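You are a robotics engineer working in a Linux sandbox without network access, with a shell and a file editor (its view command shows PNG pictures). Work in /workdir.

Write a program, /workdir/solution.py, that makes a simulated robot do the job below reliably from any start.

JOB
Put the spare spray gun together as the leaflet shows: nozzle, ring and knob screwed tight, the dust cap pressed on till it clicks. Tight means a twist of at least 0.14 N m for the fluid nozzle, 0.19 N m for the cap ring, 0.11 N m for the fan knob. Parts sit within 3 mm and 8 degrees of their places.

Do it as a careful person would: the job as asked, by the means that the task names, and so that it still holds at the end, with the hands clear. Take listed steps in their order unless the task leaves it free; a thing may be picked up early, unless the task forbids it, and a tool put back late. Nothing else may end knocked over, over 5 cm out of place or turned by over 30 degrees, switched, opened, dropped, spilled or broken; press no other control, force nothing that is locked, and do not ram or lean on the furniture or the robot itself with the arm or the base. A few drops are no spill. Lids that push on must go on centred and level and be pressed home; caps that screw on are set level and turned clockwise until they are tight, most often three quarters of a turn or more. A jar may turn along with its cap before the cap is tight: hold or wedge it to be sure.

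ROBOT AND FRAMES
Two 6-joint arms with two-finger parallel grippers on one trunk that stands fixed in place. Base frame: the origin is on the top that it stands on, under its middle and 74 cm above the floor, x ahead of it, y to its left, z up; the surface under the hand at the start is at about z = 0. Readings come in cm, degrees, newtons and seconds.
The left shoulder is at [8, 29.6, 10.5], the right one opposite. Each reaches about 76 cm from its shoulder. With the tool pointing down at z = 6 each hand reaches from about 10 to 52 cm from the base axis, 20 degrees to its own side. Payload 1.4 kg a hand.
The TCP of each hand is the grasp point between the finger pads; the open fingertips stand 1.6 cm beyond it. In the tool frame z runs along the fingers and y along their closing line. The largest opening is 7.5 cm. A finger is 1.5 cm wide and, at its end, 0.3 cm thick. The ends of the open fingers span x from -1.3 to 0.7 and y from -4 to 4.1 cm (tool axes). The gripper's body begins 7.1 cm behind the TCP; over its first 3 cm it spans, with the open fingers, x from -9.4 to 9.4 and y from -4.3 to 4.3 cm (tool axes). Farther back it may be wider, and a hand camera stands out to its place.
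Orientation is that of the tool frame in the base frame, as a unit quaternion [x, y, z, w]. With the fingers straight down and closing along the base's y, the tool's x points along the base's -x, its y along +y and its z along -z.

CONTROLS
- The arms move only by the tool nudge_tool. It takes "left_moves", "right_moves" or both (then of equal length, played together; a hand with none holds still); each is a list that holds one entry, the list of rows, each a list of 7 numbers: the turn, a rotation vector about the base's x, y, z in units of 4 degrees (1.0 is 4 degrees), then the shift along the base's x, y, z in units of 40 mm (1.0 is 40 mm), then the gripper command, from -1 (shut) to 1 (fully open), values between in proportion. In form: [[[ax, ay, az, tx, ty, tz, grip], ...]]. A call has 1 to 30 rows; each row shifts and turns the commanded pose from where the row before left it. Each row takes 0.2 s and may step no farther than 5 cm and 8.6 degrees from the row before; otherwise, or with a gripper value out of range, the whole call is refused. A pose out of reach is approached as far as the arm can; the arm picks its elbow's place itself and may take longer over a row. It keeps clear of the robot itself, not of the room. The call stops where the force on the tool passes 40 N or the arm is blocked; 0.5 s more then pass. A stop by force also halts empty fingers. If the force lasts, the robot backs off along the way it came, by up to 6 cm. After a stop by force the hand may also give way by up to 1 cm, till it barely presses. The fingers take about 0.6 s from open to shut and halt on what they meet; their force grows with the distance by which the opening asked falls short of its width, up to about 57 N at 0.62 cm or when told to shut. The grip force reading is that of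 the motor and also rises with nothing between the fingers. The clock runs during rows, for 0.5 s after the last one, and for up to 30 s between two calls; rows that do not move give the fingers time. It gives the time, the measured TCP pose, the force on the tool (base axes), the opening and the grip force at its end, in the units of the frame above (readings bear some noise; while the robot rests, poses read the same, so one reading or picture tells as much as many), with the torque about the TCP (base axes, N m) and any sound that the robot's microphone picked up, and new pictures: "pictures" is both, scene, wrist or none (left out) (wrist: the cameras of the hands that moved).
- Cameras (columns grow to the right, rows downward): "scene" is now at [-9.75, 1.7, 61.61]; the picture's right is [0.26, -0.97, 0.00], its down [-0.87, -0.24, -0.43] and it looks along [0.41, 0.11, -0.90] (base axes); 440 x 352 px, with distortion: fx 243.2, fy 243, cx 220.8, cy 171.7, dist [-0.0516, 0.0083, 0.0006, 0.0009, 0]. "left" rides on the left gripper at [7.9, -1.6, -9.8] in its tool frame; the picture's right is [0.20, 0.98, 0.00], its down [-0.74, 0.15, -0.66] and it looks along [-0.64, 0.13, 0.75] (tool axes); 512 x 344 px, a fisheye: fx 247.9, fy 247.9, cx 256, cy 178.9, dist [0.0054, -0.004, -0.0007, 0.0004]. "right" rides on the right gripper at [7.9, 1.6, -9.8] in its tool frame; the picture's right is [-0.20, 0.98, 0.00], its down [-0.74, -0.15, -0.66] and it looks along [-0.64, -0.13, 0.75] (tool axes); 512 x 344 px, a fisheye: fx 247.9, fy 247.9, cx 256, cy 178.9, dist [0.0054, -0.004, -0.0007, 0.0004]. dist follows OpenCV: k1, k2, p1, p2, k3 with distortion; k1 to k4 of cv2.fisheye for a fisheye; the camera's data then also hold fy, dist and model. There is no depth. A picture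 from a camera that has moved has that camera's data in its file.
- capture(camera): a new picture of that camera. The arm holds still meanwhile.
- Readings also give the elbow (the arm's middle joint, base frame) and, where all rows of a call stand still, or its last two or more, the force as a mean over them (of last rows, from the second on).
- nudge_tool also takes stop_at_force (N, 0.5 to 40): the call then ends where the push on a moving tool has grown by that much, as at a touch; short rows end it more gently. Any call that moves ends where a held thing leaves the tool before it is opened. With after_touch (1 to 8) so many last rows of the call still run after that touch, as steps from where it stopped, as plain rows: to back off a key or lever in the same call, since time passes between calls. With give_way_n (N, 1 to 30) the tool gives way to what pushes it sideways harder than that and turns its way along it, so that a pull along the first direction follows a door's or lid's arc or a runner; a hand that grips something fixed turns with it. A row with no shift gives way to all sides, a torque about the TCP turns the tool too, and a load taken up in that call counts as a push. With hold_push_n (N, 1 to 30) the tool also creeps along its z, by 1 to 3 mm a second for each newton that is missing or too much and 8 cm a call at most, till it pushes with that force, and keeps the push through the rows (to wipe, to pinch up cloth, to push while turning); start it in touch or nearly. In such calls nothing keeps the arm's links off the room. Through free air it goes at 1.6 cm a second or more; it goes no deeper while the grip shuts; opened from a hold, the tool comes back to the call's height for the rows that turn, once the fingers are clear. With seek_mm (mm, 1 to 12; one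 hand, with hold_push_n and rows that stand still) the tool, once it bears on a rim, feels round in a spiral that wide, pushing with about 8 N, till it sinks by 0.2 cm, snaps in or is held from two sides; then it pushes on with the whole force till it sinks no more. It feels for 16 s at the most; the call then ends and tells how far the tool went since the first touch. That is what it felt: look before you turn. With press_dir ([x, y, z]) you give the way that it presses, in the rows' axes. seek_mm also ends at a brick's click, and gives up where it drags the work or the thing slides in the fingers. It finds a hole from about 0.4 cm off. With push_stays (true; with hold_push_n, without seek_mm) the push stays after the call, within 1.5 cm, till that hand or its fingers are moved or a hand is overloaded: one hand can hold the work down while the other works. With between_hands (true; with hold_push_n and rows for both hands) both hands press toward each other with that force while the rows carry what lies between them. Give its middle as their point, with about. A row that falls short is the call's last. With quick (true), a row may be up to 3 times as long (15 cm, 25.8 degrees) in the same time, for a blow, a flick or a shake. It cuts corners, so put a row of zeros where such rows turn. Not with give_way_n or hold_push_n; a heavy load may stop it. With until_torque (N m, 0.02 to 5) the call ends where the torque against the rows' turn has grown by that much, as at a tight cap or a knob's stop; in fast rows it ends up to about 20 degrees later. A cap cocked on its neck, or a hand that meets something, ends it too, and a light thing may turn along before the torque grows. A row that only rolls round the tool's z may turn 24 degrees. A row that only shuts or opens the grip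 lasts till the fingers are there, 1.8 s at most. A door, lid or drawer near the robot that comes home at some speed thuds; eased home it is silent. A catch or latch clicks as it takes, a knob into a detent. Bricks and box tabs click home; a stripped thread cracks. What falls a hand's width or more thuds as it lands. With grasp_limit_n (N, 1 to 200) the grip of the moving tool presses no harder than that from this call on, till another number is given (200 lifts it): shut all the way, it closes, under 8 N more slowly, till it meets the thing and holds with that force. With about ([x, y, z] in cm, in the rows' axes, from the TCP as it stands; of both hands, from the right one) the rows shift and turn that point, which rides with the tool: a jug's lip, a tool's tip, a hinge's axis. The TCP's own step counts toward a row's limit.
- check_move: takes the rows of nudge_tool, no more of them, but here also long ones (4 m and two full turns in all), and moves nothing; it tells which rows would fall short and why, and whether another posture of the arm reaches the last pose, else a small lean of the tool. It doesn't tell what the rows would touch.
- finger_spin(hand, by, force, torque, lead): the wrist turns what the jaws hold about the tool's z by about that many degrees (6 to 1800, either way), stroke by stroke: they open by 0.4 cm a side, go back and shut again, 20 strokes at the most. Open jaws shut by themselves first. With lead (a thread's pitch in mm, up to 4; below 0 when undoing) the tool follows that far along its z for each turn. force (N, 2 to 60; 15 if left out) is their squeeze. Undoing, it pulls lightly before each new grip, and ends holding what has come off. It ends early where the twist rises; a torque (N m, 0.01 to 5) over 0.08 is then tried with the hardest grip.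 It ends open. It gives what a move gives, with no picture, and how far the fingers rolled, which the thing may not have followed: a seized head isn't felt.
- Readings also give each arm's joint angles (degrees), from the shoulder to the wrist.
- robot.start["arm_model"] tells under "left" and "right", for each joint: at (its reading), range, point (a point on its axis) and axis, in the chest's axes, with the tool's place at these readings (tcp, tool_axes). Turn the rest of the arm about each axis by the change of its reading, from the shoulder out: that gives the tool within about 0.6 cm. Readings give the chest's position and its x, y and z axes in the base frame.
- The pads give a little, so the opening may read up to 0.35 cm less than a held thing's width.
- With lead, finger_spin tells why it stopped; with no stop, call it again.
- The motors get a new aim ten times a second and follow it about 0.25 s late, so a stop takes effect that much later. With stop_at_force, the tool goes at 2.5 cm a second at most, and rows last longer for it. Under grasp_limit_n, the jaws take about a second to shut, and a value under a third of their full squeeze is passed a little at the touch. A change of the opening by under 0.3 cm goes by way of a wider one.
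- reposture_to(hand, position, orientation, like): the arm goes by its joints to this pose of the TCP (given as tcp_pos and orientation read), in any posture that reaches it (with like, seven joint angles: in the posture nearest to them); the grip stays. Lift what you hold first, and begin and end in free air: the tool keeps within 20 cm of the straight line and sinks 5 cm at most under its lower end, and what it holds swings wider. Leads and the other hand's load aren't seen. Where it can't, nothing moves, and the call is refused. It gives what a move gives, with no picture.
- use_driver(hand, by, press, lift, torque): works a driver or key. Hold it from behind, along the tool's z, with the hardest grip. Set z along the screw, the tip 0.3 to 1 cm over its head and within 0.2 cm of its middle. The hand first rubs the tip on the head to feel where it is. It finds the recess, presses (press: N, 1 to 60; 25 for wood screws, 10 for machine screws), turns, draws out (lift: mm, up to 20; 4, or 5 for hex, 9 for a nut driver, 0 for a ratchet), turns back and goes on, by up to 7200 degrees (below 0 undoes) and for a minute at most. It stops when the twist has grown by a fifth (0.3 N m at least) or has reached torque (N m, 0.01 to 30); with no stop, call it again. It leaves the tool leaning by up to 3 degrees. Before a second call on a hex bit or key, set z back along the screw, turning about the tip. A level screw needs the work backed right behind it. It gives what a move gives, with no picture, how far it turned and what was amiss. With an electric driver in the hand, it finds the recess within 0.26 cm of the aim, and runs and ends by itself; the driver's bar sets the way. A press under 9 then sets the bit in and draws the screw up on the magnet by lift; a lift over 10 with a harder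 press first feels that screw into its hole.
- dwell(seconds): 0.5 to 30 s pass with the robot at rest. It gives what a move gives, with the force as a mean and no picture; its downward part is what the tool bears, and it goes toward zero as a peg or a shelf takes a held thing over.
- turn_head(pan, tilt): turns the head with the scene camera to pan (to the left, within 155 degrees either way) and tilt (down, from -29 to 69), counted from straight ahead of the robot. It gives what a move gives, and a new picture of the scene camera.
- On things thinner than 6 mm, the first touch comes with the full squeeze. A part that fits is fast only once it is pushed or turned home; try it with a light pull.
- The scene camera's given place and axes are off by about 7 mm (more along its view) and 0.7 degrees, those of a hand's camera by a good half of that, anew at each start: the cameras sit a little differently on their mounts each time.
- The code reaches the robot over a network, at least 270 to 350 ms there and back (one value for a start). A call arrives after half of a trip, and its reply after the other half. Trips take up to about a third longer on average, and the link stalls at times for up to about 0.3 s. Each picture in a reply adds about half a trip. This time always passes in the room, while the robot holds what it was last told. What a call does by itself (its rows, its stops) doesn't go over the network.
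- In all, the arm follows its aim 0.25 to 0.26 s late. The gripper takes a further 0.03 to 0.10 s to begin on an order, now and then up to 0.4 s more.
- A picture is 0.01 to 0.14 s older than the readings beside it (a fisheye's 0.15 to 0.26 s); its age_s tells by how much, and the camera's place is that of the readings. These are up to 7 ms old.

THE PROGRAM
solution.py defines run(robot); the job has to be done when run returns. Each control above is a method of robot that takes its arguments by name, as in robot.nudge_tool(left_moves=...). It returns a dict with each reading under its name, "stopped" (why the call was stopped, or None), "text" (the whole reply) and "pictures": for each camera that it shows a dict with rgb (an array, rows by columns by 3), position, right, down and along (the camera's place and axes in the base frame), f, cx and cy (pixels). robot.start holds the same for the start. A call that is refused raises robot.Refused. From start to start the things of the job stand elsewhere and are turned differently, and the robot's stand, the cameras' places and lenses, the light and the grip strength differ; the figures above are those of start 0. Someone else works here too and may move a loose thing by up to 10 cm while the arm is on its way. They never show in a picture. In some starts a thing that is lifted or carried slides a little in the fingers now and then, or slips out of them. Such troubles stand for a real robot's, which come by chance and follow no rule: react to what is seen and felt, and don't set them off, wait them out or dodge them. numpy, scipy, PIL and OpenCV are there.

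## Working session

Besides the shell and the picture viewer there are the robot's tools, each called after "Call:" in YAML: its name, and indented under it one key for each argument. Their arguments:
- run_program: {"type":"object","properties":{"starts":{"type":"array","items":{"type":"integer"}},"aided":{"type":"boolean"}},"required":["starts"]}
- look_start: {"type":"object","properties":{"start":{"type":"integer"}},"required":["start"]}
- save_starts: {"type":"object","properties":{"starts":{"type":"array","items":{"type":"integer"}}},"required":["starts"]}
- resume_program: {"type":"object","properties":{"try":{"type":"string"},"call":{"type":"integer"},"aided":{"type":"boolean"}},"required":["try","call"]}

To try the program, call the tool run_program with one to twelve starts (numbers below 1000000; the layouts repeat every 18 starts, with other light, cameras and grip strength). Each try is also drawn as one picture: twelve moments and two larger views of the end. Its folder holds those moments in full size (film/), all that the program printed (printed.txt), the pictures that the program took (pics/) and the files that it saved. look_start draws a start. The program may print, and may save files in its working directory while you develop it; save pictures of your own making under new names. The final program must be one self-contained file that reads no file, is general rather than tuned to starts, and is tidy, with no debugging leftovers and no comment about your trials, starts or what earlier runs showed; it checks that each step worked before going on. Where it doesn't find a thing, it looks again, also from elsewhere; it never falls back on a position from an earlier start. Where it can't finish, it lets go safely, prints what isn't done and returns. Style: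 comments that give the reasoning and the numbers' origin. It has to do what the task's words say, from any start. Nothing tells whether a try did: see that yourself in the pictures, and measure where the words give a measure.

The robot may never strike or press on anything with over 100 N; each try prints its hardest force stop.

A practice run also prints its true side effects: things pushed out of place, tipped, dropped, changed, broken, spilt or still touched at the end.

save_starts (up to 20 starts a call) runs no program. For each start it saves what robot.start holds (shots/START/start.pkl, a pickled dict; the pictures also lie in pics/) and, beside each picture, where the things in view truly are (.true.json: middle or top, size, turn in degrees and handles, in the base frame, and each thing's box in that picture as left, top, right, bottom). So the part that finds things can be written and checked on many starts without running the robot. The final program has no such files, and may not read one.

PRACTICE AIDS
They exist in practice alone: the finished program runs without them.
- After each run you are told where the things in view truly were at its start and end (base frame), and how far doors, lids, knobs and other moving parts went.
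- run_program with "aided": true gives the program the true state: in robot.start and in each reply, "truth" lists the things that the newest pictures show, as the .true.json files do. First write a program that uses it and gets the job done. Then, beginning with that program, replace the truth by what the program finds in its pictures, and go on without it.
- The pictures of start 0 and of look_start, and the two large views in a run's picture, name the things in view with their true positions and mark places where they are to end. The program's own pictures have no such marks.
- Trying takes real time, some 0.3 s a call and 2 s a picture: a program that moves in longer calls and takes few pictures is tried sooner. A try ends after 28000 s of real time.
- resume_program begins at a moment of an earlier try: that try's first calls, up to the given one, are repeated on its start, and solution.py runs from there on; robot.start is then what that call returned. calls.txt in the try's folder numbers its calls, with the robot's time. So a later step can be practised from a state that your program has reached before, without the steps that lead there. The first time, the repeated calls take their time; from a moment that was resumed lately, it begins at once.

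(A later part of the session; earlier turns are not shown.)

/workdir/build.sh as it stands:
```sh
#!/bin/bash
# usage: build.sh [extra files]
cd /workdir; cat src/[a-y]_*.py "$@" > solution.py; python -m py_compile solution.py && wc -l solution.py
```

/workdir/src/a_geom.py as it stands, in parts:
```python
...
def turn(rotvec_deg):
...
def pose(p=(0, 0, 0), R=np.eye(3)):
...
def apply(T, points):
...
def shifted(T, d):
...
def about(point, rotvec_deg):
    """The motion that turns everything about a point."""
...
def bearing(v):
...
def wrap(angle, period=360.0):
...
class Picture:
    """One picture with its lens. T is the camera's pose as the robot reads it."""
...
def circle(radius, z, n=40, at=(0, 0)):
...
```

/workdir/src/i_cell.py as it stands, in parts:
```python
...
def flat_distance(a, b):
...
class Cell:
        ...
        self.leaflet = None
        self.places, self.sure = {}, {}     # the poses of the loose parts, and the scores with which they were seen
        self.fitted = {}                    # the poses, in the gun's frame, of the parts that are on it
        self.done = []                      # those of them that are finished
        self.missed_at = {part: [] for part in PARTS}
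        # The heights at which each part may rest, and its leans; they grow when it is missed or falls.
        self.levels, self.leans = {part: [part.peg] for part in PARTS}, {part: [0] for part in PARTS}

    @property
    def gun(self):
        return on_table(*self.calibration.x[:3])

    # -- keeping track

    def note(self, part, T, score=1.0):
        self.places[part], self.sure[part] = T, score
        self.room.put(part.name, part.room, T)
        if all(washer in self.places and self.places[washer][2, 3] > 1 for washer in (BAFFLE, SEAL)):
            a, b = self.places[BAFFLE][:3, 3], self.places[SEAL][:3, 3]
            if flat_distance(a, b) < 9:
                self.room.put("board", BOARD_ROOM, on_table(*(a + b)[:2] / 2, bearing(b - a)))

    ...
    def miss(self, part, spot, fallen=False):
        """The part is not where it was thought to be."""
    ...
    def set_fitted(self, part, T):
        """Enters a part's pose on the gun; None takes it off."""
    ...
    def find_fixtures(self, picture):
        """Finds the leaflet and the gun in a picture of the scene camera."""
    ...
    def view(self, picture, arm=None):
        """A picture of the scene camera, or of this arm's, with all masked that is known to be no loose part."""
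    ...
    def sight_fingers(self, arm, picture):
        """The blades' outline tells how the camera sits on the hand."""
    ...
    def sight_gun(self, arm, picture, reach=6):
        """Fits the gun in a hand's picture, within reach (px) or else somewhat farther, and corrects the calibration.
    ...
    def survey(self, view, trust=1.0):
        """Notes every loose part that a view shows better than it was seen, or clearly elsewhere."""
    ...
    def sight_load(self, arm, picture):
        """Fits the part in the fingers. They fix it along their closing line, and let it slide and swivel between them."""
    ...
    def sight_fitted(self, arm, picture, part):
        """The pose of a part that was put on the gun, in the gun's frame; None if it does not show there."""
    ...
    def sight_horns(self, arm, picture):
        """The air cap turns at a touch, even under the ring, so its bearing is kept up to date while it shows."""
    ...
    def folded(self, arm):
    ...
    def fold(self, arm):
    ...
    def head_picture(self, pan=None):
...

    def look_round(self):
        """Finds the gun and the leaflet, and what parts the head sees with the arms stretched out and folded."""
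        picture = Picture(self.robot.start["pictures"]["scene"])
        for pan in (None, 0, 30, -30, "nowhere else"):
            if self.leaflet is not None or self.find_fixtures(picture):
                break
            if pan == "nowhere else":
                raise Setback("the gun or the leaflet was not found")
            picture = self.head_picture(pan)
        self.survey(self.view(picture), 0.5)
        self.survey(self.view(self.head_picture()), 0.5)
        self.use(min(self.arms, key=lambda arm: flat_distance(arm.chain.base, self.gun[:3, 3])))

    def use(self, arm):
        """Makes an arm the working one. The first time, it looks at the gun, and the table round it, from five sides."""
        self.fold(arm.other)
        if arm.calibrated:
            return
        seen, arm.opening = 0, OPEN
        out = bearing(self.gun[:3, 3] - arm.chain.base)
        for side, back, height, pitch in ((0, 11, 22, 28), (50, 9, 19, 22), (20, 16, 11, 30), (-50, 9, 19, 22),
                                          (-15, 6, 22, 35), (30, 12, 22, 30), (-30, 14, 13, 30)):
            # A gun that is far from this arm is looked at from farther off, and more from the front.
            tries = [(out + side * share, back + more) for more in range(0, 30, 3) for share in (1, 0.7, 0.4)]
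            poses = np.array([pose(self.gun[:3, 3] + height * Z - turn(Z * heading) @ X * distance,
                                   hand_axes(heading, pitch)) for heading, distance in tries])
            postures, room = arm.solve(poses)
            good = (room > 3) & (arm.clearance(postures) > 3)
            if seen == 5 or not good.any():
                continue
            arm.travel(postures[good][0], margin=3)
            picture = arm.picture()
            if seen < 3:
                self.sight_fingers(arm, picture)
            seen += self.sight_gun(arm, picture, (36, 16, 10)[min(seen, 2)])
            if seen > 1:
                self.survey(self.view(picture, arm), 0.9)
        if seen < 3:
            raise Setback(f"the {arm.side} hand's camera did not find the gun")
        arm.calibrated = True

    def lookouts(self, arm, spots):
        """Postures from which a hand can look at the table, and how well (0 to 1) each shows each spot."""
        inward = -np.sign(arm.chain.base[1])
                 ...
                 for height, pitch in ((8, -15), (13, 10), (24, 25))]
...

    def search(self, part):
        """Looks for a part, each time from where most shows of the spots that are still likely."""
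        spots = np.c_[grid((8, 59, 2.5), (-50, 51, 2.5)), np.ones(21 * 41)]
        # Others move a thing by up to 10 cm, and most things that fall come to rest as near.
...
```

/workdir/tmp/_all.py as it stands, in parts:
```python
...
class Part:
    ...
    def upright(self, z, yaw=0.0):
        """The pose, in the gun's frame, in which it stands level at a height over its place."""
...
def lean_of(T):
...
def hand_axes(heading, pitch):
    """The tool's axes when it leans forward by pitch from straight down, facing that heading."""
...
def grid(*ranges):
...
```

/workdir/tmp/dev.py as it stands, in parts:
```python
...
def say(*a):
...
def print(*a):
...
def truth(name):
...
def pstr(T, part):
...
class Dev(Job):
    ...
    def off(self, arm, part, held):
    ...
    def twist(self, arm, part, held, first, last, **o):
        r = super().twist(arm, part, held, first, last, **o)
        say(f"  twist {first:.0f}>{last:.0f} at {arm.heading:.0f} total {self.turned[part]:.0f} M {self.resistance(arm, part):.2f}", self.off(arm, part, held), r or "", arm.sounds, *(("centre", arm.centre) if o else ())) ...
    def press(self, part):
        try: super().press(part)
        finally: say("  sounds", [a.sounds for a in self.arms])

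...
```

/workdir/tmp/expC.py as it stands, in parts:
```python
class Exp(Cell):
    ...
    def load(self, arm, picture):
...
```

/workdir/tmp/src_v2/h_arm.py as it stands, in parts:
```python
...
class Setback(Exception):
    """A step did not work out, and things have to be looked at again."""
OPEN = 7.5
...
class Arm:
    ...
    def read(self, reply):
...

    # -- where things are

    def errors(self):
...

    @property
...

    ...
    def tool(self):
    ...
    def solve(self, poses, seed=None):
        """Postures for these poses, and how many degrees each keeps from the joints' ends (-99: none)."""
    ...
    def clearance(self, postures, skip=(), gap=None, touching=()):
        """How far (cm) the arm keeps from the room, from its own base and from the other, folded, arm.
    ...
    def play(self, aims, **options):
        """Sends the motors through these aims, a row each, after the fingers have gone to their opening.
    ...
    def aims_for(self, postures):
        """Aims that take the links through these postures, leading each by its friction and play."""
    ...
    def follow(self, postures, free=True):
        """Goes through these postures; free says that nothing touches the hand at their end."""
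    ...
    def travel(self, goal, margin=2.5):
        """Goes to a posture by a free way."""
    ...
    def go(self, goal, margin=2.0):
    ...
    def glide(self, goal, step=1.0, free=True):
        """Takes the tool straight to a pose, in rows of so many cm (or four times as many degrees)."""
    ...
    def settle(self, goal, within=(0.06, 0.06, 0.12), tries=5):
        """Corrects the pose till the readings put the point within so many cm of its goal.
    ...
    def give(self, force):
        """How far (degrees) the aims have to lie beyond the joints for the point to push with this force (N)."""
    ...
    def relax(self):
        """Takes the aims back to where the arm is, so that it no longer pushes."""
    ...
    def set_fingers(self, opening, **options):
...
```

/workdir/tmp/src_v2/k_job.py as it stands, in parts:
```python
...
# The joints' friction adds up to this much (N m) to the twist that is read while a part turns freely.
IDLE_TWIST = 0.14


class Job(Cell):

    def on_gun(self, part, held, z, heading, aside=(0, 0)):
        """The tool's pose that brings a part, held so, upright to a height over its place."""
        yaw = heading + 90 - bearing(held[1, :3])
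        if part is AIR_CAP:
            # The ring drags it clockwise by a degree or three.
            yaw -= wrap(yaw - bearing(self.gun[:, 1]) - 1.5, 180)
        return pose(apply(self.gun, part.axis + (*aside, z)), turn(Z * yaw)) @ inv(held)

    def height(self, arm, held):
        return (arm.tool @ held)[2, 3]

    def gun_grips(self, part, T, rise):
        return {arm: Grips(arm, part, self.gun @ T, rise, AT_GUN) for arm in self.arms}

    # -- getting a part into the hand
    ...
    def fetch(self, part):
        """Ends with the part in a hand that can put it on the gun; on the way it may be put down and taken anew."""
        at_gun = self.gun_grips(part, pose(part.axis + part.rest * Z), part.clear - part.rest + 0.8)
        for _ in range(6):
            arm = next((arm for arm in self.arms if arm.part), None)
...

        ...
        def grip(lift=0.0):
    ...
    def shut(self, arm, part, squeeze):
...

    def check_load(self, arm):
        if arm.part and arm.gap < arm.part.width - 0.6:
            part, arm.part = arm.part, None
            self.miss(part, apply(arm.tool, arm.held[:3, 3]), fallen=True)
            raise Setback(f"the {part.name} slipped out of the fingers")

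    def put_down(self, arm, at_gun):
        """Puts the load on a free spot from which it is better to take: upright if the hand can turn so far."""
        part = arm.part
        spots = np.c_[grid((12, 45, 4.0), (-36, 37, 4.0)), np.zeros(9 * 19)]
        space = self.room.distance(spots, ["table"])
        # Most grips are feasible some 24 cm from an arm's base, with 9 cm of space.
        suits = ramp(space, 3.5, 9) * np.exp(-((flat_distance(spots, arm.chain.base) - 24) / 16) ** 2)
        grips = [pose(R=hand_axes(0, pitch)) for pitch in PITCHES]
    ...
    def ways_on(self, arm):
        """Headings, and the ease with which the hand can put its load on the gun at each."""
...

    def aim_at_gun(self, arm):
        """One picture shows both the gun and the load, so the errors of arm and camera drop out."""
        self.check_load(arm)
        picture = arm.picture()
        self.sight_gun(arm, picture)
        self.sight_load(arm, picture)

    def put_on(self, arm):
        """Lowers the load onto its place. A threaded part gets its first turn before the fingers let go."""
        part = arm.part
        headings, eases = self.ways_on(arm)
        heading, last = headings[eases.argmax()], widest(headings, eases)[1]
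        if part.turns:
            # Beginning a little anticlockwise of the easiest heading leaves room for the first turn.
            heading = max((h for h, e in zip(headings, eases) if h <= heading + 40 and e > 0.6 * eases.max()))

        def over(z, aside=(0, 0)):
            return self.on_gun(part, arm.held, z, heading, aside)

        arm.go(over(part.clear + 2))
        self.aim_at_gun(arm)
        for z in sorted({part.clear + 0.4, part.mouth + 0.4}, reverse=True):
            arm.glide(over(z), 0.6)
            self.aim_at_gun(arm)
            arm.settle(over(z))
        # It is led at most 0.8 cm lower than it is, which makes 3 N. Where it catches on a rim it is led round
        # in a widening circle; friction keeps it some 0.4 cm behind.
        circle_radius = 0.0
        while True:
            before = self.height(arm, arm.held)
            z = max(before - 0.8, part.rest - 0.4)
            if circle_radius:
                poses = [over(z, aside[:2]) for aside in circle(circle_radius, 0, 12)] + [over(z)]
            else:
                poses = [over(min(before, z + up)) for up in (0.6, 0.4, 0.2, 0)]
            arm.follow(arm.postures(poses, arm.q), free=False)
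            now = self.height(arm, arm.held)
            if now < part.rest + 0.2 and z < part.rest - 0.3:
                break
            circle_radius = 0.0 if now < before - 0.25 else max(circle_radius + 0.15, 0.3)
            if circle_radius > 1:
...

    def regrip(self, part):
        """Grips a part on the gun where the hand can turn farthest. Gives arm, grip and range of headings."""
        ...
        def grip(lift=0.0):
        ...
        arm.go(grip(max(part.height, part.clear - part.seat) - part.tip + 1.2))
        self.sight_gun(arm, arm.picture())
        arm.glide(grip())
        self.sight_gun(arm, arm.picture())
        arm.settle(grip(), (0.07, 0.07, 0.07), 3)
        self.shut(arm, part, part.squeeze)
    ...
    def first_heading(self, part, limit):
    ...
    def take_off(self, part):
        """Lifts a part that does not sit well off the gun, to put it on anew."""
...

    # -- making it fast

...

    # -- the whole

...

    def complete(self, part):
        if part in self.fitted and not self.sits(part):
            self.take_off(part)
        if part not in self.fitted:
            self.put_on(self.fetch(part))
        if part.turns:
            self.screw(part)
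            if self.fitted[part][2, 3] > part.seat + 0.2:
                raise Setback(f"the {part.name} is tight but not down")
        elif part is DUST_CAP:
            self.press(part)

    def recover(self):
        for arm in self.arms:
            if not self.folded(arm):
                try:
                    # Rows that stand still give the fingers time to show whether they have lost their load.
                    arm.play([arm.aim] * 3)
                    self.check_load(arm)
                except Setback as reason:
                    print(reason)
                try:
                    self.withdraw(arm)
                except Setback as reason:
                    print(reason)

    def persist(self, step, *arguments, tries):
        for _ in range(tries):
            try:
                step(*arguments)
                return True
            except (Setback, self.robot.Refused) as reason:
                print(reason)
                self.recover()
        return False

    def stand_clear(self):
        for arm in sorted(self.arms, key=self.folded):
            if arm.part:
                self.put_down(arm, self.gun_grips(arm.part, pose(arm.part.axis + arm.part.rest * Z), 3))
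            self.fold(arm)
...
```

```bash
cd /workdir && python - <<'EOF'
def sub(path, old, new, count=1):
    s=open(path).read()
    assert s.count(old)>=1, (path, old)
    if count==1: assert s.count(old)==1, (path, old, s.count(old))
    open(path,'w').write(s.replace(old,new))
def between(path, a, b, new):
    s=open(path).read(); i=s.index(a); j=s.index(b,i) if b else len(s)
    open(path,'w').write(s[:i]+new+s[j:])

p='src/i_cell.py'
between(p,'    def look_round(self):','    def lookouts(','''    def look_round(self):
        """Finds the gun and the leaflet, and what parts the head sees with the arms stretched out and folded."""
        picture, pans = Picture(self.robot.start["pictures"]["scene"]), [None, 0, 30, -30]
        while self.leaflet is None and not self.find_fixtures(picture):
            if not pans:
                raise Setback("the gun or the leaflet was not found")
            picture = self.head_picture(pans.pop(0))
        self.survey(self.view(picture), 0.5)
        self.survey(self.view(self.head_picture()), 0.5)
        self.use(min(self.arms, key=lambda arm: flat_distance(arm.chain.base, self.gun[:3, 3])))

    def face(self, arm, spot, side, back, pitch):
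        """Takes the hand so far back from a spot, turned by side from the way the arm reaches out, if it can.

        A spot that is far from this arm is faced from farther off, and more from the front."""
        out = bearing(spot - arm.chain.base)
        tries = [(out + side * share, back + more) for more in range(0, 30, 3) for share in (1, 0.7, 0.4)]
        postures, room = arm.solve(np.array([pose(spot - turn(Z * heading) @ X * distance, hand_axes(heading, pitch))
                                             for heading, distance in tries]))
        good = (room > 3) & (arm.clearance(postures) > 3)
        if good.any():
            arm.travel(postures[good][0], margin=3)
        return good.any()

    def use(self, arm):
        """Makes an arm the working one. The first time, it looks at the gun, and the table round it, from five sides."""
        self.fold(arm.other)
        if arm.calibrated:
            return
        seen, arm.opening = 0, OPEN
        for height, *stance in ((22, 0, 11, 28), (19, 50, 9, 22), (11, 20, 16, 30), (19, -50, 9, 22),
                                (22, -15, 6, 35), (22, 30, 12, 30), (13, -30, 14, 30)):
            if seen == 5 or not self.face(arm, apply(self.gun, height * Z), *stance):
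                continue
            picture = arm.picture()
            if seen < 3:
                self.sight_fingers(arm, picture)
            seen += self.sight_gun(arm, picture, (36, 16, 10)[min(seen, 2)])
            if seen > 1:
                self.survey(self.view(picture, arm), 0.9)
        if seen < 3:
            raise Setback(f"the {arm.side} hand's camera did not find the gun")
        arm.calibrated = True

    def look_at_gun(self, arm):
        picture = arm.picture()
        self.sight_gun(arm, picture)
        self.sight_horns(arm, picture)
        return picture

''')
sub(p,'spots = np.c_[grid((8, 59, 2.5), (-50, 51, 2.5)), np.ones(21 * 41)]','spots = grid((8, 59, 2.5), (-50, 51, 2.5), (1, 2))')

p='src/k_job.py'
sub(p,'spots = np.c_[grid((12, 45, 4.0), (-36, 37, 4.0)), np.zeros(9 * 19)]','spots = grid((12, 45, 4.0), (-36, 37, 4.0), (0, 1))')
between(p,'IDLE_TWIST = 0.14','    def gun_grips','''IDLE_TWIST = 0.14
FULL_SQUEEZE = 200      # a limit this high is none


class Job(Cell):

    def on_gun(self, part, held, z, heading, aside=np.zeros(3)):
        """The tool's pose that brings a part, held so, upright to a height over its place."""
        yaw = heading + 90 - bearing(held[1, :3])
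        if part is AIR_CAP:
            yaw -= wrap(yaw - bearing(self.gun[:, 1]), 180)
        return pose(apply(self.gun, part.axis + aside + z * Z), turn(Z * yaw)) @ inv(held)

''')
between(p,'    def check_load(self, arm):','    def put_down(','''    def check_load(self, arm):
        if arm.part and arm.gap < arm.part.width - 0.6:
            part, T, arm.part = arm.part, inv(self.gun) @ arm.tool @ arm.held, None
            if flat_distance(T[:3, 3], part.axis) < 1.5:
                # It may well have dropped onto its place.
                self.set_fitted(part, part.upright(part.mouth, bearing(T[:, 0])))
                self.let_go(arm, part)
                self.inspect(arm, part)
            else:
                self.miss(part, apply(self.gun, T[:3, 3]), fallen=True)
            raise Setback(f"the {part.name} slipped out of the fingers")

''')
sub(p,'''pose(part.axis + part.rest * Z), part.clear - part.rest + 0.8)
        for _ in range(6):''','''part.upright(part.rest), part.clear - part.rest + 0.8)
        for _ in range(6):''')
between(p,'    def aim_at_gun(self, arm):','    def regrip(','''    def aim_at_gun(self, arm):
        """One picture shows both the gun and the load, so the errors of arm and camera drop out."""
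        self.check_load(arm)
        self.sight_load(arm, self.look_at_gun(arm))
        if arm.part is DUST_CAP and abs(self.horns_askew()) > 4.5:
            raise Setback("the air cap has turned")

    def put_on(self, arm):
        """Brings the load over its place, looking three times on the way down, and leaves it there."""
        part = arm.part
        headings, eases = self.ways_on(arm)

        def over(z, aside=np.zeros(3)):
            return self.on_gun(part, arm.held, z, headings[eases.argmax()], aside)

        arm.go(over(part.clear + 2))
        self.aim_at_gun(arm)
        for z in sorted({part.clear + 0.4, part.mouth + 0.4}, reverse=True):
            arm.glide(over(z), 0.6)
            self.aim_at_gun(arm)
            arm.settle(over(z))
        self.lower(arm, over)
        self.check_load(arm)
        arm.part = None
        self.set_fitted(part, part.upright(part.rest, bearing((inv(self.gun) @ arm.tool @ arm.held)[:, 0])))
        self.let_go(arm, part)
        self.inspect(arm, part)

    def lower(self, arm, over):
        """Sinks the load till it stops under the last rim; over(z, aside) gives the tool's poses.

        It is led at most 0.8 cm lower than it is, which makes 3 N. Where it catches, it is led to and fro in a
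        widening star (circles would roll the air cap round); friction keeps it some 0.4 cm behind."""
        part, spoke, now = arm.part, 0.0, (arm.tool @ arm.held)[2, 3]
        while spoke < 1:
            before, z = now, max(now - 0.8, part.rest - 0.4)
            if spoke:
                ends = circle(spoke, 0, 6)[:3] @ turn(Z * CHANCE.uniform(0, 180))
                poses = [over(z, share * end) for end in ends for share in (0.5, 1, 1, 0.3, -0.4, -1, -1, -0.4, 0)]
            else:
                poses = [over(min(before, z + up)) for up in (0.6, 0.4, 0.2, 0)]
            arm.follow(arm.postures(poses, arm.q), free=False)
            now = (arm.tool @ arm.held)[2, 3]
            sank = now < before - 0.25
            # The wider the star that found nothing deeper, the likelier this is the bottom, and misjudged.
            if now < part.past + spoke / 4 and (z < part.rest - 0.3 or not sank):
                return
            spoke = 0.0 if sank else max(spoke + 0.15, 0.3)
        raise Setback(f"the {part.name} caught {now - part.rest:.1f} cm over its place")

    def let_go(self, arm, part):
        """Opens the fingers and rises over the part."""
        arm.relax()
        arm.set_fingers(2 * part.radius + 1.2)
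        top = max(self.fitted[part][2, 3] + part.height, part.clear)
        arm.glide(shifted(arm.tool, Z * max(0, top + 1.2 - apply(arm.tool, TIP_CORNERS)[:, 2].min())))

    def inspect(self, arm, part):
        """Sees how a part sits that lies loose on the gun; bad news are checked from two more sides."""
        spot, seen = apply(self.gun, part.axis + (part.clear + 5) * Z), False
        for side in (None, 45, -45):
            if side is None or self.face(arm, spot, side, 2, 22):
                T = self.sight_fitted(arm, self.look_at_gun(arm), part)
                if T is not None:
                    self.set_fitted(part, T)
                    if self.sits(part):
                        return self.set_fitted(part, part.upright(T[2, 3], bearing(T[:, 0])))
                    seen = True
        if not seen:
            self.set_fitted(part, None)
            self.miss(part, spot, fallen=True)
        raise Setback(f"the {part.name} does not sit as it should" if seen else f"the {part.name} is not on the gun")

    def sits(self, part):
        """Whether a part was last seen level, and as low as it goes without being screwed or pressed."""
        T = self.fitted[part]
        return T[2, 3] < max(part.rest + 0.25, part.past * (part is DUST_CAP)) and lean_of(T) < 6

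''')
between(p,'    # -- making it fast','    # -- the whole','''    def horns_askew(self):
        """The leaflet has the air cap's horns in line with the FAN arm."""
        return wrap(bearing(self.fitted[AIR_CAP][:, 0]) - 90, 180)

    def align_horns(self):
        """Turns the air cap to within 3 degrees, which leaves 5 for what the later parts drag it round."""
        for _ in range(3):
            if abs(self.horns_askew()) < 3:
                return
            self.empty_hands()
            arm, _, _ = self.regrip(AIR_CAP)
            T, askew = self.fitted[AIR_CAP], self.horns_askew()
            angle = -np.clip(askew, -35, 35)
            arm.glide(about(self.gun[:3, 3], Z * angle) @ arm.tool, free=False)
            self.set_fitted(AIR_CAP, AIR_CAP.upright(T[2, 3], bearing(T[:, 0]) + angle))
            self.let_go(arm, AIR_CAP)
            self.look_at_gun(arm)
        if abs(self.horns_askew()) > 6:
            raise Setback("the air cap's horns stay askew")

    # -- making it fast

    def twist(self, arm, part, held, first, last, **options):
        """Turns the gripped part clockwise from heading to heading, with 1 N on it. Tells whether that was stopped."""
        before, T = arm.heading, self.fitted[part]
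        headings = np.linspace(first, last, int((first - last) / 6) + 2)[1:]
        poses = [self.on_gun(part, held, T[2, 3] - 0.25, heading) for heading in headings]
        stopped = arm.play(arm.aims_for(arm.postures(poses, arm.q)), **options)
        turned = wrap(before - arm.heading - 150) + 150
        z = max(part.seat, T[2, 3] - (part.rest - part.seat) * turned / (360 * part.turns))
        self.set_fitted(part, part.upright(z, bearing(T[:, 0]) - turned))
        return stopped

    def resistance(self, arm, part):
        """The twist (N m) about the part's axis with which it holds the hand back."""
        return (arm.moment + np.cross(arm.tool[:3, 3] - apply(self.gun, part.axis), arm.force) / 100)[2]

    def tighten(self, arm, part, held, first, last):
        """Turns on in small steps with the hardest grip. Tells whether the twist reached twice what is asked.

        A single reading scatters by 0.1 N m, so the mean of two counts."""
        arm.set_fingers(0, grasp_limit_n=FULL_SQUEEZE)
        twists = [0.0]
        for goal in np.arange(first - 2.5, max(first - 50, last - 5), -2.5):
            self.twist(arm, part, held, goal + 2.5, goal)
            twists.append(self.resistance(arm, part))
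            if np.mean(twists[-2:]) > 2 * part.tight + IDLE_TWIST:
                return True
        return False

    def screw(self, part):
        """Runs the part down stroke by stroke, with a grip that slips before it can do harm, and tightens it."""
        arm, held, (first, last) = self.regrip(part)
        turned, thread = 0.0, 360 * part.turns

        def heading():
            return (first + last) / 2 + wrap(arm.heading - (first + last) / 2)

        while turned < thread + 720:
            start = heading()
            stopped = self.twist(arm, part, held, start, last, until_torque=1.3 * part.tight)
            tight = ((stopped or self.resistance(arm, part) > part.tight + IDLE_TWIST)
                     and self.tighten(arm, part, held, heading(), last))
            turned += max(start - heading(), 15)
            # Before the thread's end it may be the hand that has met something, unless a new stroke stops at once.
            if tight and (turned > thread - 45 or start - heading() < 30):
                break
            arm.opening = 2 * part.radius + 1.2
            back = self.first_heading(part, first)
            headings = np.linspace(heading(), back, int(abs(back - heading()) / 7.5) + 2)[1:]
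            arm.follow(arm.postures([self.on_gun(part, held, self.fitted[part][2, 3], h) for h in headings], arm.q))
            self.shut(arm, part, part.squeeze if turned < thread else FULL_SQUEEZE)
        self.let_go(arm, part)
        if tight and turned > thread - 45:
            self.look_at_gun(arm)
            return
        self.inspect(arm, part)
        if not tight and self.fitted[part][2, 3] > part.rest - 0.1:
            self.take_off(part)
        if not tight or self.fitted[part][2, 3] > part.seat + 0.15:
            raise Setback(f"the {part.name} is tight but not down" if tight else f"the {part.name} does not get tight")

    def press(self, part):
        """Presses the part down a little harder each time, once more after it has clicked; that takes some 11 N."""
        arm, _, _ = self.regrip(part)
        slack, arm.sounds = arm.aim.copy(), ""
        for force in (8, 14, 20, 26, 32):
            clicked = arm.heard_click
            arm.play([*np.linspace(arm.aim, slack + arm.give(-Z * force), 4)[1:]])
            if clicked:
                break
        self.let_go(arm, part)
        if not arm.heard_click:
            self.inspect(arm, part)
            if self.fitted[part][2, 3] > (part.rest + part.seat) / 2:
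                raise Setback(f"the {part.name} did not click")
        self.set_fitted(part, part.upright(part.seat))

''')
between(p,'    def complete(self, part):',None,'''    def complete(self, part):
        if part in self.fitted and not self.sits(part):
            self.take_off(part)
        if part not in self.fitted:
            if part in (RING, DUST_CAP):
                self.align_horns()
            self.put_on(self.fetch(part))
        if part.turns:
            self.screw(part)
        elif part is DUST_CAP:
            self.press(part)
        self.done.append(part)

    def recover(self):
        for arm in self.arms:
            for step in () if self.folded(arm) else (self.feel_load, self.withdraw):
                self.attempt(step, arm)

    def feel_load(self, arm):
        """Rows that stand still give the fingers time to show whether they have lost their load."""
        arm.play([arm.aim] * 3)
        self.check_load(arm)

    def attempt(self, step, *arguments):
        try:
            step(*arguments)
            return True
        except (Setback, self.robot.Refused) as reason:
            print(reason)
            return False

    def persist(self, step, *arguments, tries):
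        for _ in range(tries):
            if self.attempt(step, *arguments):
                return True
            self.recover()
        return False

    def empty_hands(self):
        for arm in self.arms:
            if arm.part:
                self.put_down(arm, self.gun_grips(arm.part, arm.part.upright(arm.part.rest), 3))

    def stand_clear(self):
        self.empty_hands()
        for arm in sorted(self.arms, key=self.folded):
            self.fold(arm)

    def work(self):
        if self.persist(self.look_round, tries=3):
            for part in PARTS:
                if not self.persist(self.complete, part, tries=10):
                    break
                print(f"the {part.name} is on")
        self.persist(self.stand_clear, tries=3)
        missing = [part.name for part in PARTS if part not in self.done]
        print("not done: " + ", ".join(missing) if missing else "the gun is put together")


def run(robot):
    Job(robot).work()
''')
sub(p,'''        self.sight_gun(arm, arm.picture())
        arm.glide(grip())
        self.sight_gun(arm, arm.picture())
''','''        self.look_at_gun(arm)
        arm.glide(grip())
        self.look_at_gun(arm)
''')
sub('src/h_arm.py','''    # -- where things are
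''','''    @property
    def heard_click(self):
        return "snap" in self.sounds or "click" in self.sounds

    # -- where things are
''')
EOF
cat tmp/dry2.py
```

```text
# kinematic dry run with stubbed sight
from v import *
import time
exec(open('/workdir/tmp/dev.py').read())
os.chdir('/tmp')
BY={p.name:p for p in PARTS}
class Rb:
    class Refused(Exception): pass
    def __init__(s,n):
        s.start=start(n); s.c={h:Chain(s.start,h) for h in('left','right')}
        s.things={t['name']:t for m in (n,n+18,n+36) for f in glob.glob(f'/workdir/shots/{m}/pics/000_*.true.json') for t in json.load(open(f))['things']}
        s.q={h:c.at.copy() for h,c in s.c.items()}; s.g={h:7.5 for h in s.c}; s.n=0; s.rows=0; s.width=2
    def reply(s):
        r=dict(s.start); r['stopped']=None; r['time_s']=s.n*0.95+s.rows*.2; r['pictures']={}; r['heard']='snap' if s.width==3.6 and min(s.g.values())<3.7 else None
        for h,c in s.c.items():
            T=c.forward(s.q[h])[0][0]; r[h+'_tcp_pos']=T[:3,3]; r[h+'_orientation']=Rotation.from_matrix(T[:3,:3]).as_quat(); r[h+'_joint angles']=np.insert(s.q[h],2,0); r[h+'_finger_gap']=s.g[h]
        return r
    def capture(s,camera): s.n+=1; return dict(pictures={camera:s.start['pictures'][camera]})
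    def nudge_tool(s,**k):
        s.n+=1
        for h,c in s.c.items():
            for row in k.get(h+'_moves',[[]])[0]:
                row=np.array(row); s.rows+=1; assert np.linalg.norm(row[:3])*4<=8.6 and np.linalg.norm(row[3:6])*4<=5,row
                T=c.forward(s.q[h])[0][0]; T=pose(T[:3,3]+row[3:6]*4,turn(row[:3]*4)@T[:3,:3])
                q,m=c.inverse(T,s.q[h]); s.q[h]=q[0]; s.g[h]=(row[6]+1)*3.75 or s.width
                if not m[0] or (q[0]<c.low).any() or (q[0]>c.high).any(): say('LIMIT',h,q)
        return s.reply()
DEAD_BAND*=1e-3; PLAY*=1e-3
LEAN=float(os.environ.get('LEAN',0)); rnd=np.random.default_rng(1)
class Stub(Job):
    def survey(s,view,trust=1):
        if s.sure: return
        for p in PARTS:
            t=s.robot._r.things.get(p.name)
            if t is None: s.set_fitted(p,pose(p.axis+p.seat*Z)); say('skipped',p.name); continue
            lean=LEAN and (p.falls()[1:][:1+(LEAN>100)] or [0])[-1]
            s.note(p,p.resting(turn(Z*t['yaw'])@turn(Y*lean),vec(*t['centre'][:2],p.peg)))
    def view(s,*a): return None
    def sight_part(s,v,part,r): return 1,s.places[part]
    def sight_gun(s,*a): return True
    def sight_fingers(s,*a): return True
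    def sight_load(s,*a): return True
    def sight_fitted(s,arm,pic,part): return pose(part.axis+part.seat*Z,s.fitted[part][:3,:3])
    def shut(s,arm,part,sq): s.robot._r.width=part.width-0.1; super().shut(arm,part,sq)
    def resistance(s,arm,part): return 1.0*(s.turned[part]>360*part.turns)
class Trial(Dev,Stub): pass
Logged.save=lambda *a:None
for n in sys.argv[1:]:
    open('dbg.txt','w'); t=time.time(); r=Rb(int(n)); _p=_print; _print=lambda *a,**k:_p(*a,**k) if k else None; run(r); _print=_p
    L=open('dbg.txt').read(); open(f'/workdir/tmp/dry_{n}.txt','w').write(L)
    _print(n,'calls',r.n,'time',round(r.reply()['time_s']),'cpu',round(time.time()-t),'relays',L.count('put down'),'limits',L.count('LIMIT'),[l.split('PRINT ')[1] for l in L.split('\n') if 'PRINT' in l and 'is on' not in l][:4], L[-600:] if 'Traceback' in L else '',flush=True)
```

```bash
cd /workdir && python - <<'EOF'
def sub(path, old, new, count=1):
    s=open(path).read()
    assert s.count(old)>=1, (path, old)
    if count==1: assert s.count(old)==1, (path, old, s.count(old))
    open(path,'w').write(s.replace(old,new))
p='src/k_job.py'
sub(p,'''        """Whether a part was last seen level, and as low as it goes without being screwed or pressed."""
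        T = self.fitted[part]
        return T[2, 3] < max(part.rest + 0.25, part.past * (part is DUST_CAP)) and lean_of(T) < 6''','''        return self.fitted[part][2, 3] < part.past and lean_of(self.fitted[part]) < 6''')
sub(p,'''            T, askew = self.fitted[AIR_CAP], self.horns_askew()
            angle = -np.clip(askew, -35, 35)''','''            T, angle = self.fitted[AIR_CAP], -np.clip(self.horns_askew(), -25, 25)''')
p='tmp/dev.py'
sub(p,'''    def height(self, arm, held):
        line = self.off(arm, arm.part, held)
        if line != getattr(self, "_line", ""): say("    sink", line)
        self._line = line
        return super().height(arm, held)
''','''    def lower(self, arm, over):
        follow = arm.follow
        def logged(postures, **k):
            try: follow(postures, **k)
            finally: say("    star" if len(postures) > 9 else "    sink", self.off(arm, arm.part, arm.held))
        arm.follow = logged
        say("    from", self.off(arm, arm.part, arm.held))
        try: super().lower(arm, over)
        finally: del arm.follow
    def sight_horns(self, arm, picture):
        super().sight_horns(arm, picture)
        if AIR_CAP in self.done and DUST_CAP not in self.fitted: say(f"  horns {self.horns_askew():.1f} gun y {bearing(self.gun[:, 1]):.0f}", truth("air cap"))
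    turned = dict.fromkeys(PARTS, 0.0)
    def screw(self, part):
        try: super().screw(part)
        finally: say("  screwed", part.name, pstr(self.fitted.get(part), part), truth(part.name))
''')
sub(p,'''        r = super().twist(arm, part, held, first, last, **o)
''','''        b = arm.heading; r = super().twist(arm, part, held, first, last, **o); self.turned[part] += wrap(b - arm.heading - 150) + 150
''')
sub(p,'''r or "", arm.sounds, *(("centre", arm.centre) if o else ()))''','''"STOP" if r and "torque" in r else r or "", arm.sounds)''')
sub(p,'''finally: say("  sounds", [a.sounds for a in self.arms])''','''finally: say("  sounds", [a.sounds for a in self.arms], truth("air cap"))''')
p='tmp/dry2.py'
sub(p,'''    def sight_load(s,*a): return True
''','''    def sight_load(s,*a): return True
    def sight_horns(s,*a):
        if RING in s.fitted and not hasattr(s,'_h'): s._h=1; s.set_fitted(AIR_CAP,AIR_CAP.upright(16,97))
''')
sub(p,"open('dbg.txt','w'); t=","open('dbg.txt','w'); Dev.turned=dict.fromkeys(PARTS,0.0); t=")
EOF
cat tmp/dryall.sh; time bash tmp/dryall.sh
```

```text
cd /workdir/tmp; sed "s#os.chdir('/tmp')#os.makedirs('/tmp/b',exist_ok=True); os.chdir('/tmp/b')#" dry2.py > dry3.py
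python dry2.py 0 1 2 3 4 5 6 7 8 | grep -v "is on\|put together" > o1.txt & python dry3.py 9 10 11 12 13 14 15 16 17 | grep -v "is on\|put together" > o2.txt; wait; cat o1.txt o2.txt | uniq -c | cut -c1-400
      1 0 calls 373 time 870 cpu 16 relays 1 limits 0 [] 
      1 1 calls 346 time 842 cpu 14 relays 0 limits 0 [] 
      1 2 calls 347 time 849 cpu 14 relays 0 limits 0 [] 
      1 3 calls 378 time 855 cpu 13 relays 0 limits 0 [] 
      1 4 calls 344 time 831 cpu 14 relays 0 limits 0 [] 
      1 5 calls 372 time 864 cpu 13 relays 0 limits 0 [] 
      1 6 calls 369 time 856 cpu 12 relays 0 limits 0 [] 
      1 7 calls 341 time 831 cpu 15 relays 0 limits 0 [] 
      1 8 calls 346 time 842 cpu 15 relays 0 limits 0 [] 
      1 9 calls 343 time 828 cpu 14 relays 0 limits 0 [] 
      1 10 calls 378 time 854 cpu 13 relays 0 limits 0 [] 
      1 11 calls 312 time 780 cpu 13 relays 0 limits 0 [] 
      1 12 calls 345 time 834 cpu 14 relays 0 limits 0 [] 
      1 13 calls 323 time 802 cpu 13 relays 0 limits 0 [] 
      1 14 calls 350 time 879 cpu 13 relays 0 limits 0 [] 
      1 15 calls 344 time 834 cpu 14 relays 0 limits 0 [] 
      1 16 calls 347 time 832 cpu 14 relays 0 limits 0 [] 
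      1 the air cap's horns stay askew
      1 17 calls 429 time 931 cpu 14 relays 0 limits 0 [] 
real	2m8.223s
user	4m3.260s
sys	0m5.800s
```

```bash
cd /workdir && grep -l askew tmp/dry_*.txt; grep -n "air cap\|horns" tmp/dry_17.txt | cut -c1-170 | head -50
```

```text
1:[0 0s] skipped air cap
60:[120 269s]   horns -90.0 gun y 136 
61:[122 272s]   horns -90.0 gun y 136 
62:[123 275s] regrip air cap right pitch -30 [ 71. -43.] gap 2.9
63:[128 282s]   horns -65.0 gun y 136 
64:[130 285s]   horns -65.0 gun y 136 
65:[132 288s]   horns -65.0 gun y 136 
66:[133 291s] regrip air cap right pitch -30 [ 71. -43.] gap 2.9
67:[138 298s]   horns -40.0 gun y 136 
68:[140 301s]   horns -40.0 gun y 136 
69:[142 304s]   horns -40.0 gun y 136 
70:[143 306s] regrip air cap right pitch -30 [ 71. -43.] gap 2.9
71:[148 313s]   horns -15.0 gun y 136 
72:[151 319s]   horns -15.0 gun y 136 
73:[153 322s]   horns -15.0 gun y 136 
74:[154 324s] regrip air cap right pitch -30 [ 71. -43.] gap 2.9
75:[159 330s]   horns -0.0 gun y 136 
83:[171 355s]   horns -0.0 gun y 136 
85:[173 358s]   horns -0.0 gun y 136 
87:[175 361s]   horns -0.0 gun y 136 
95:[184 376s]   horns 7.0 gun y 136 
97:[186 381s]   horns 7.0 gun y 136 
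98:[188 385s]   horns 7.0 gun y 136 
111:[221 493s]   horns 7.0 gun y 136 
113:[223 498s]   horns 7.0 gun y 136 
114:[225 501s]   horns 7.0 gun y 136 
115:[226 504s] regrip air cap right pitch -30 [ 71. -43.] gap 2.9
116:[231 510s]   horns -0.0 gun y 136 
124:[243 531s]   horns -0.0 gun y 136 
126:[245 533s]   horns -0.0 gun y 136 
```

```bash
cd /workdir && ./build.sh tmp/dev.py
```

```text
2290 solution.py
```

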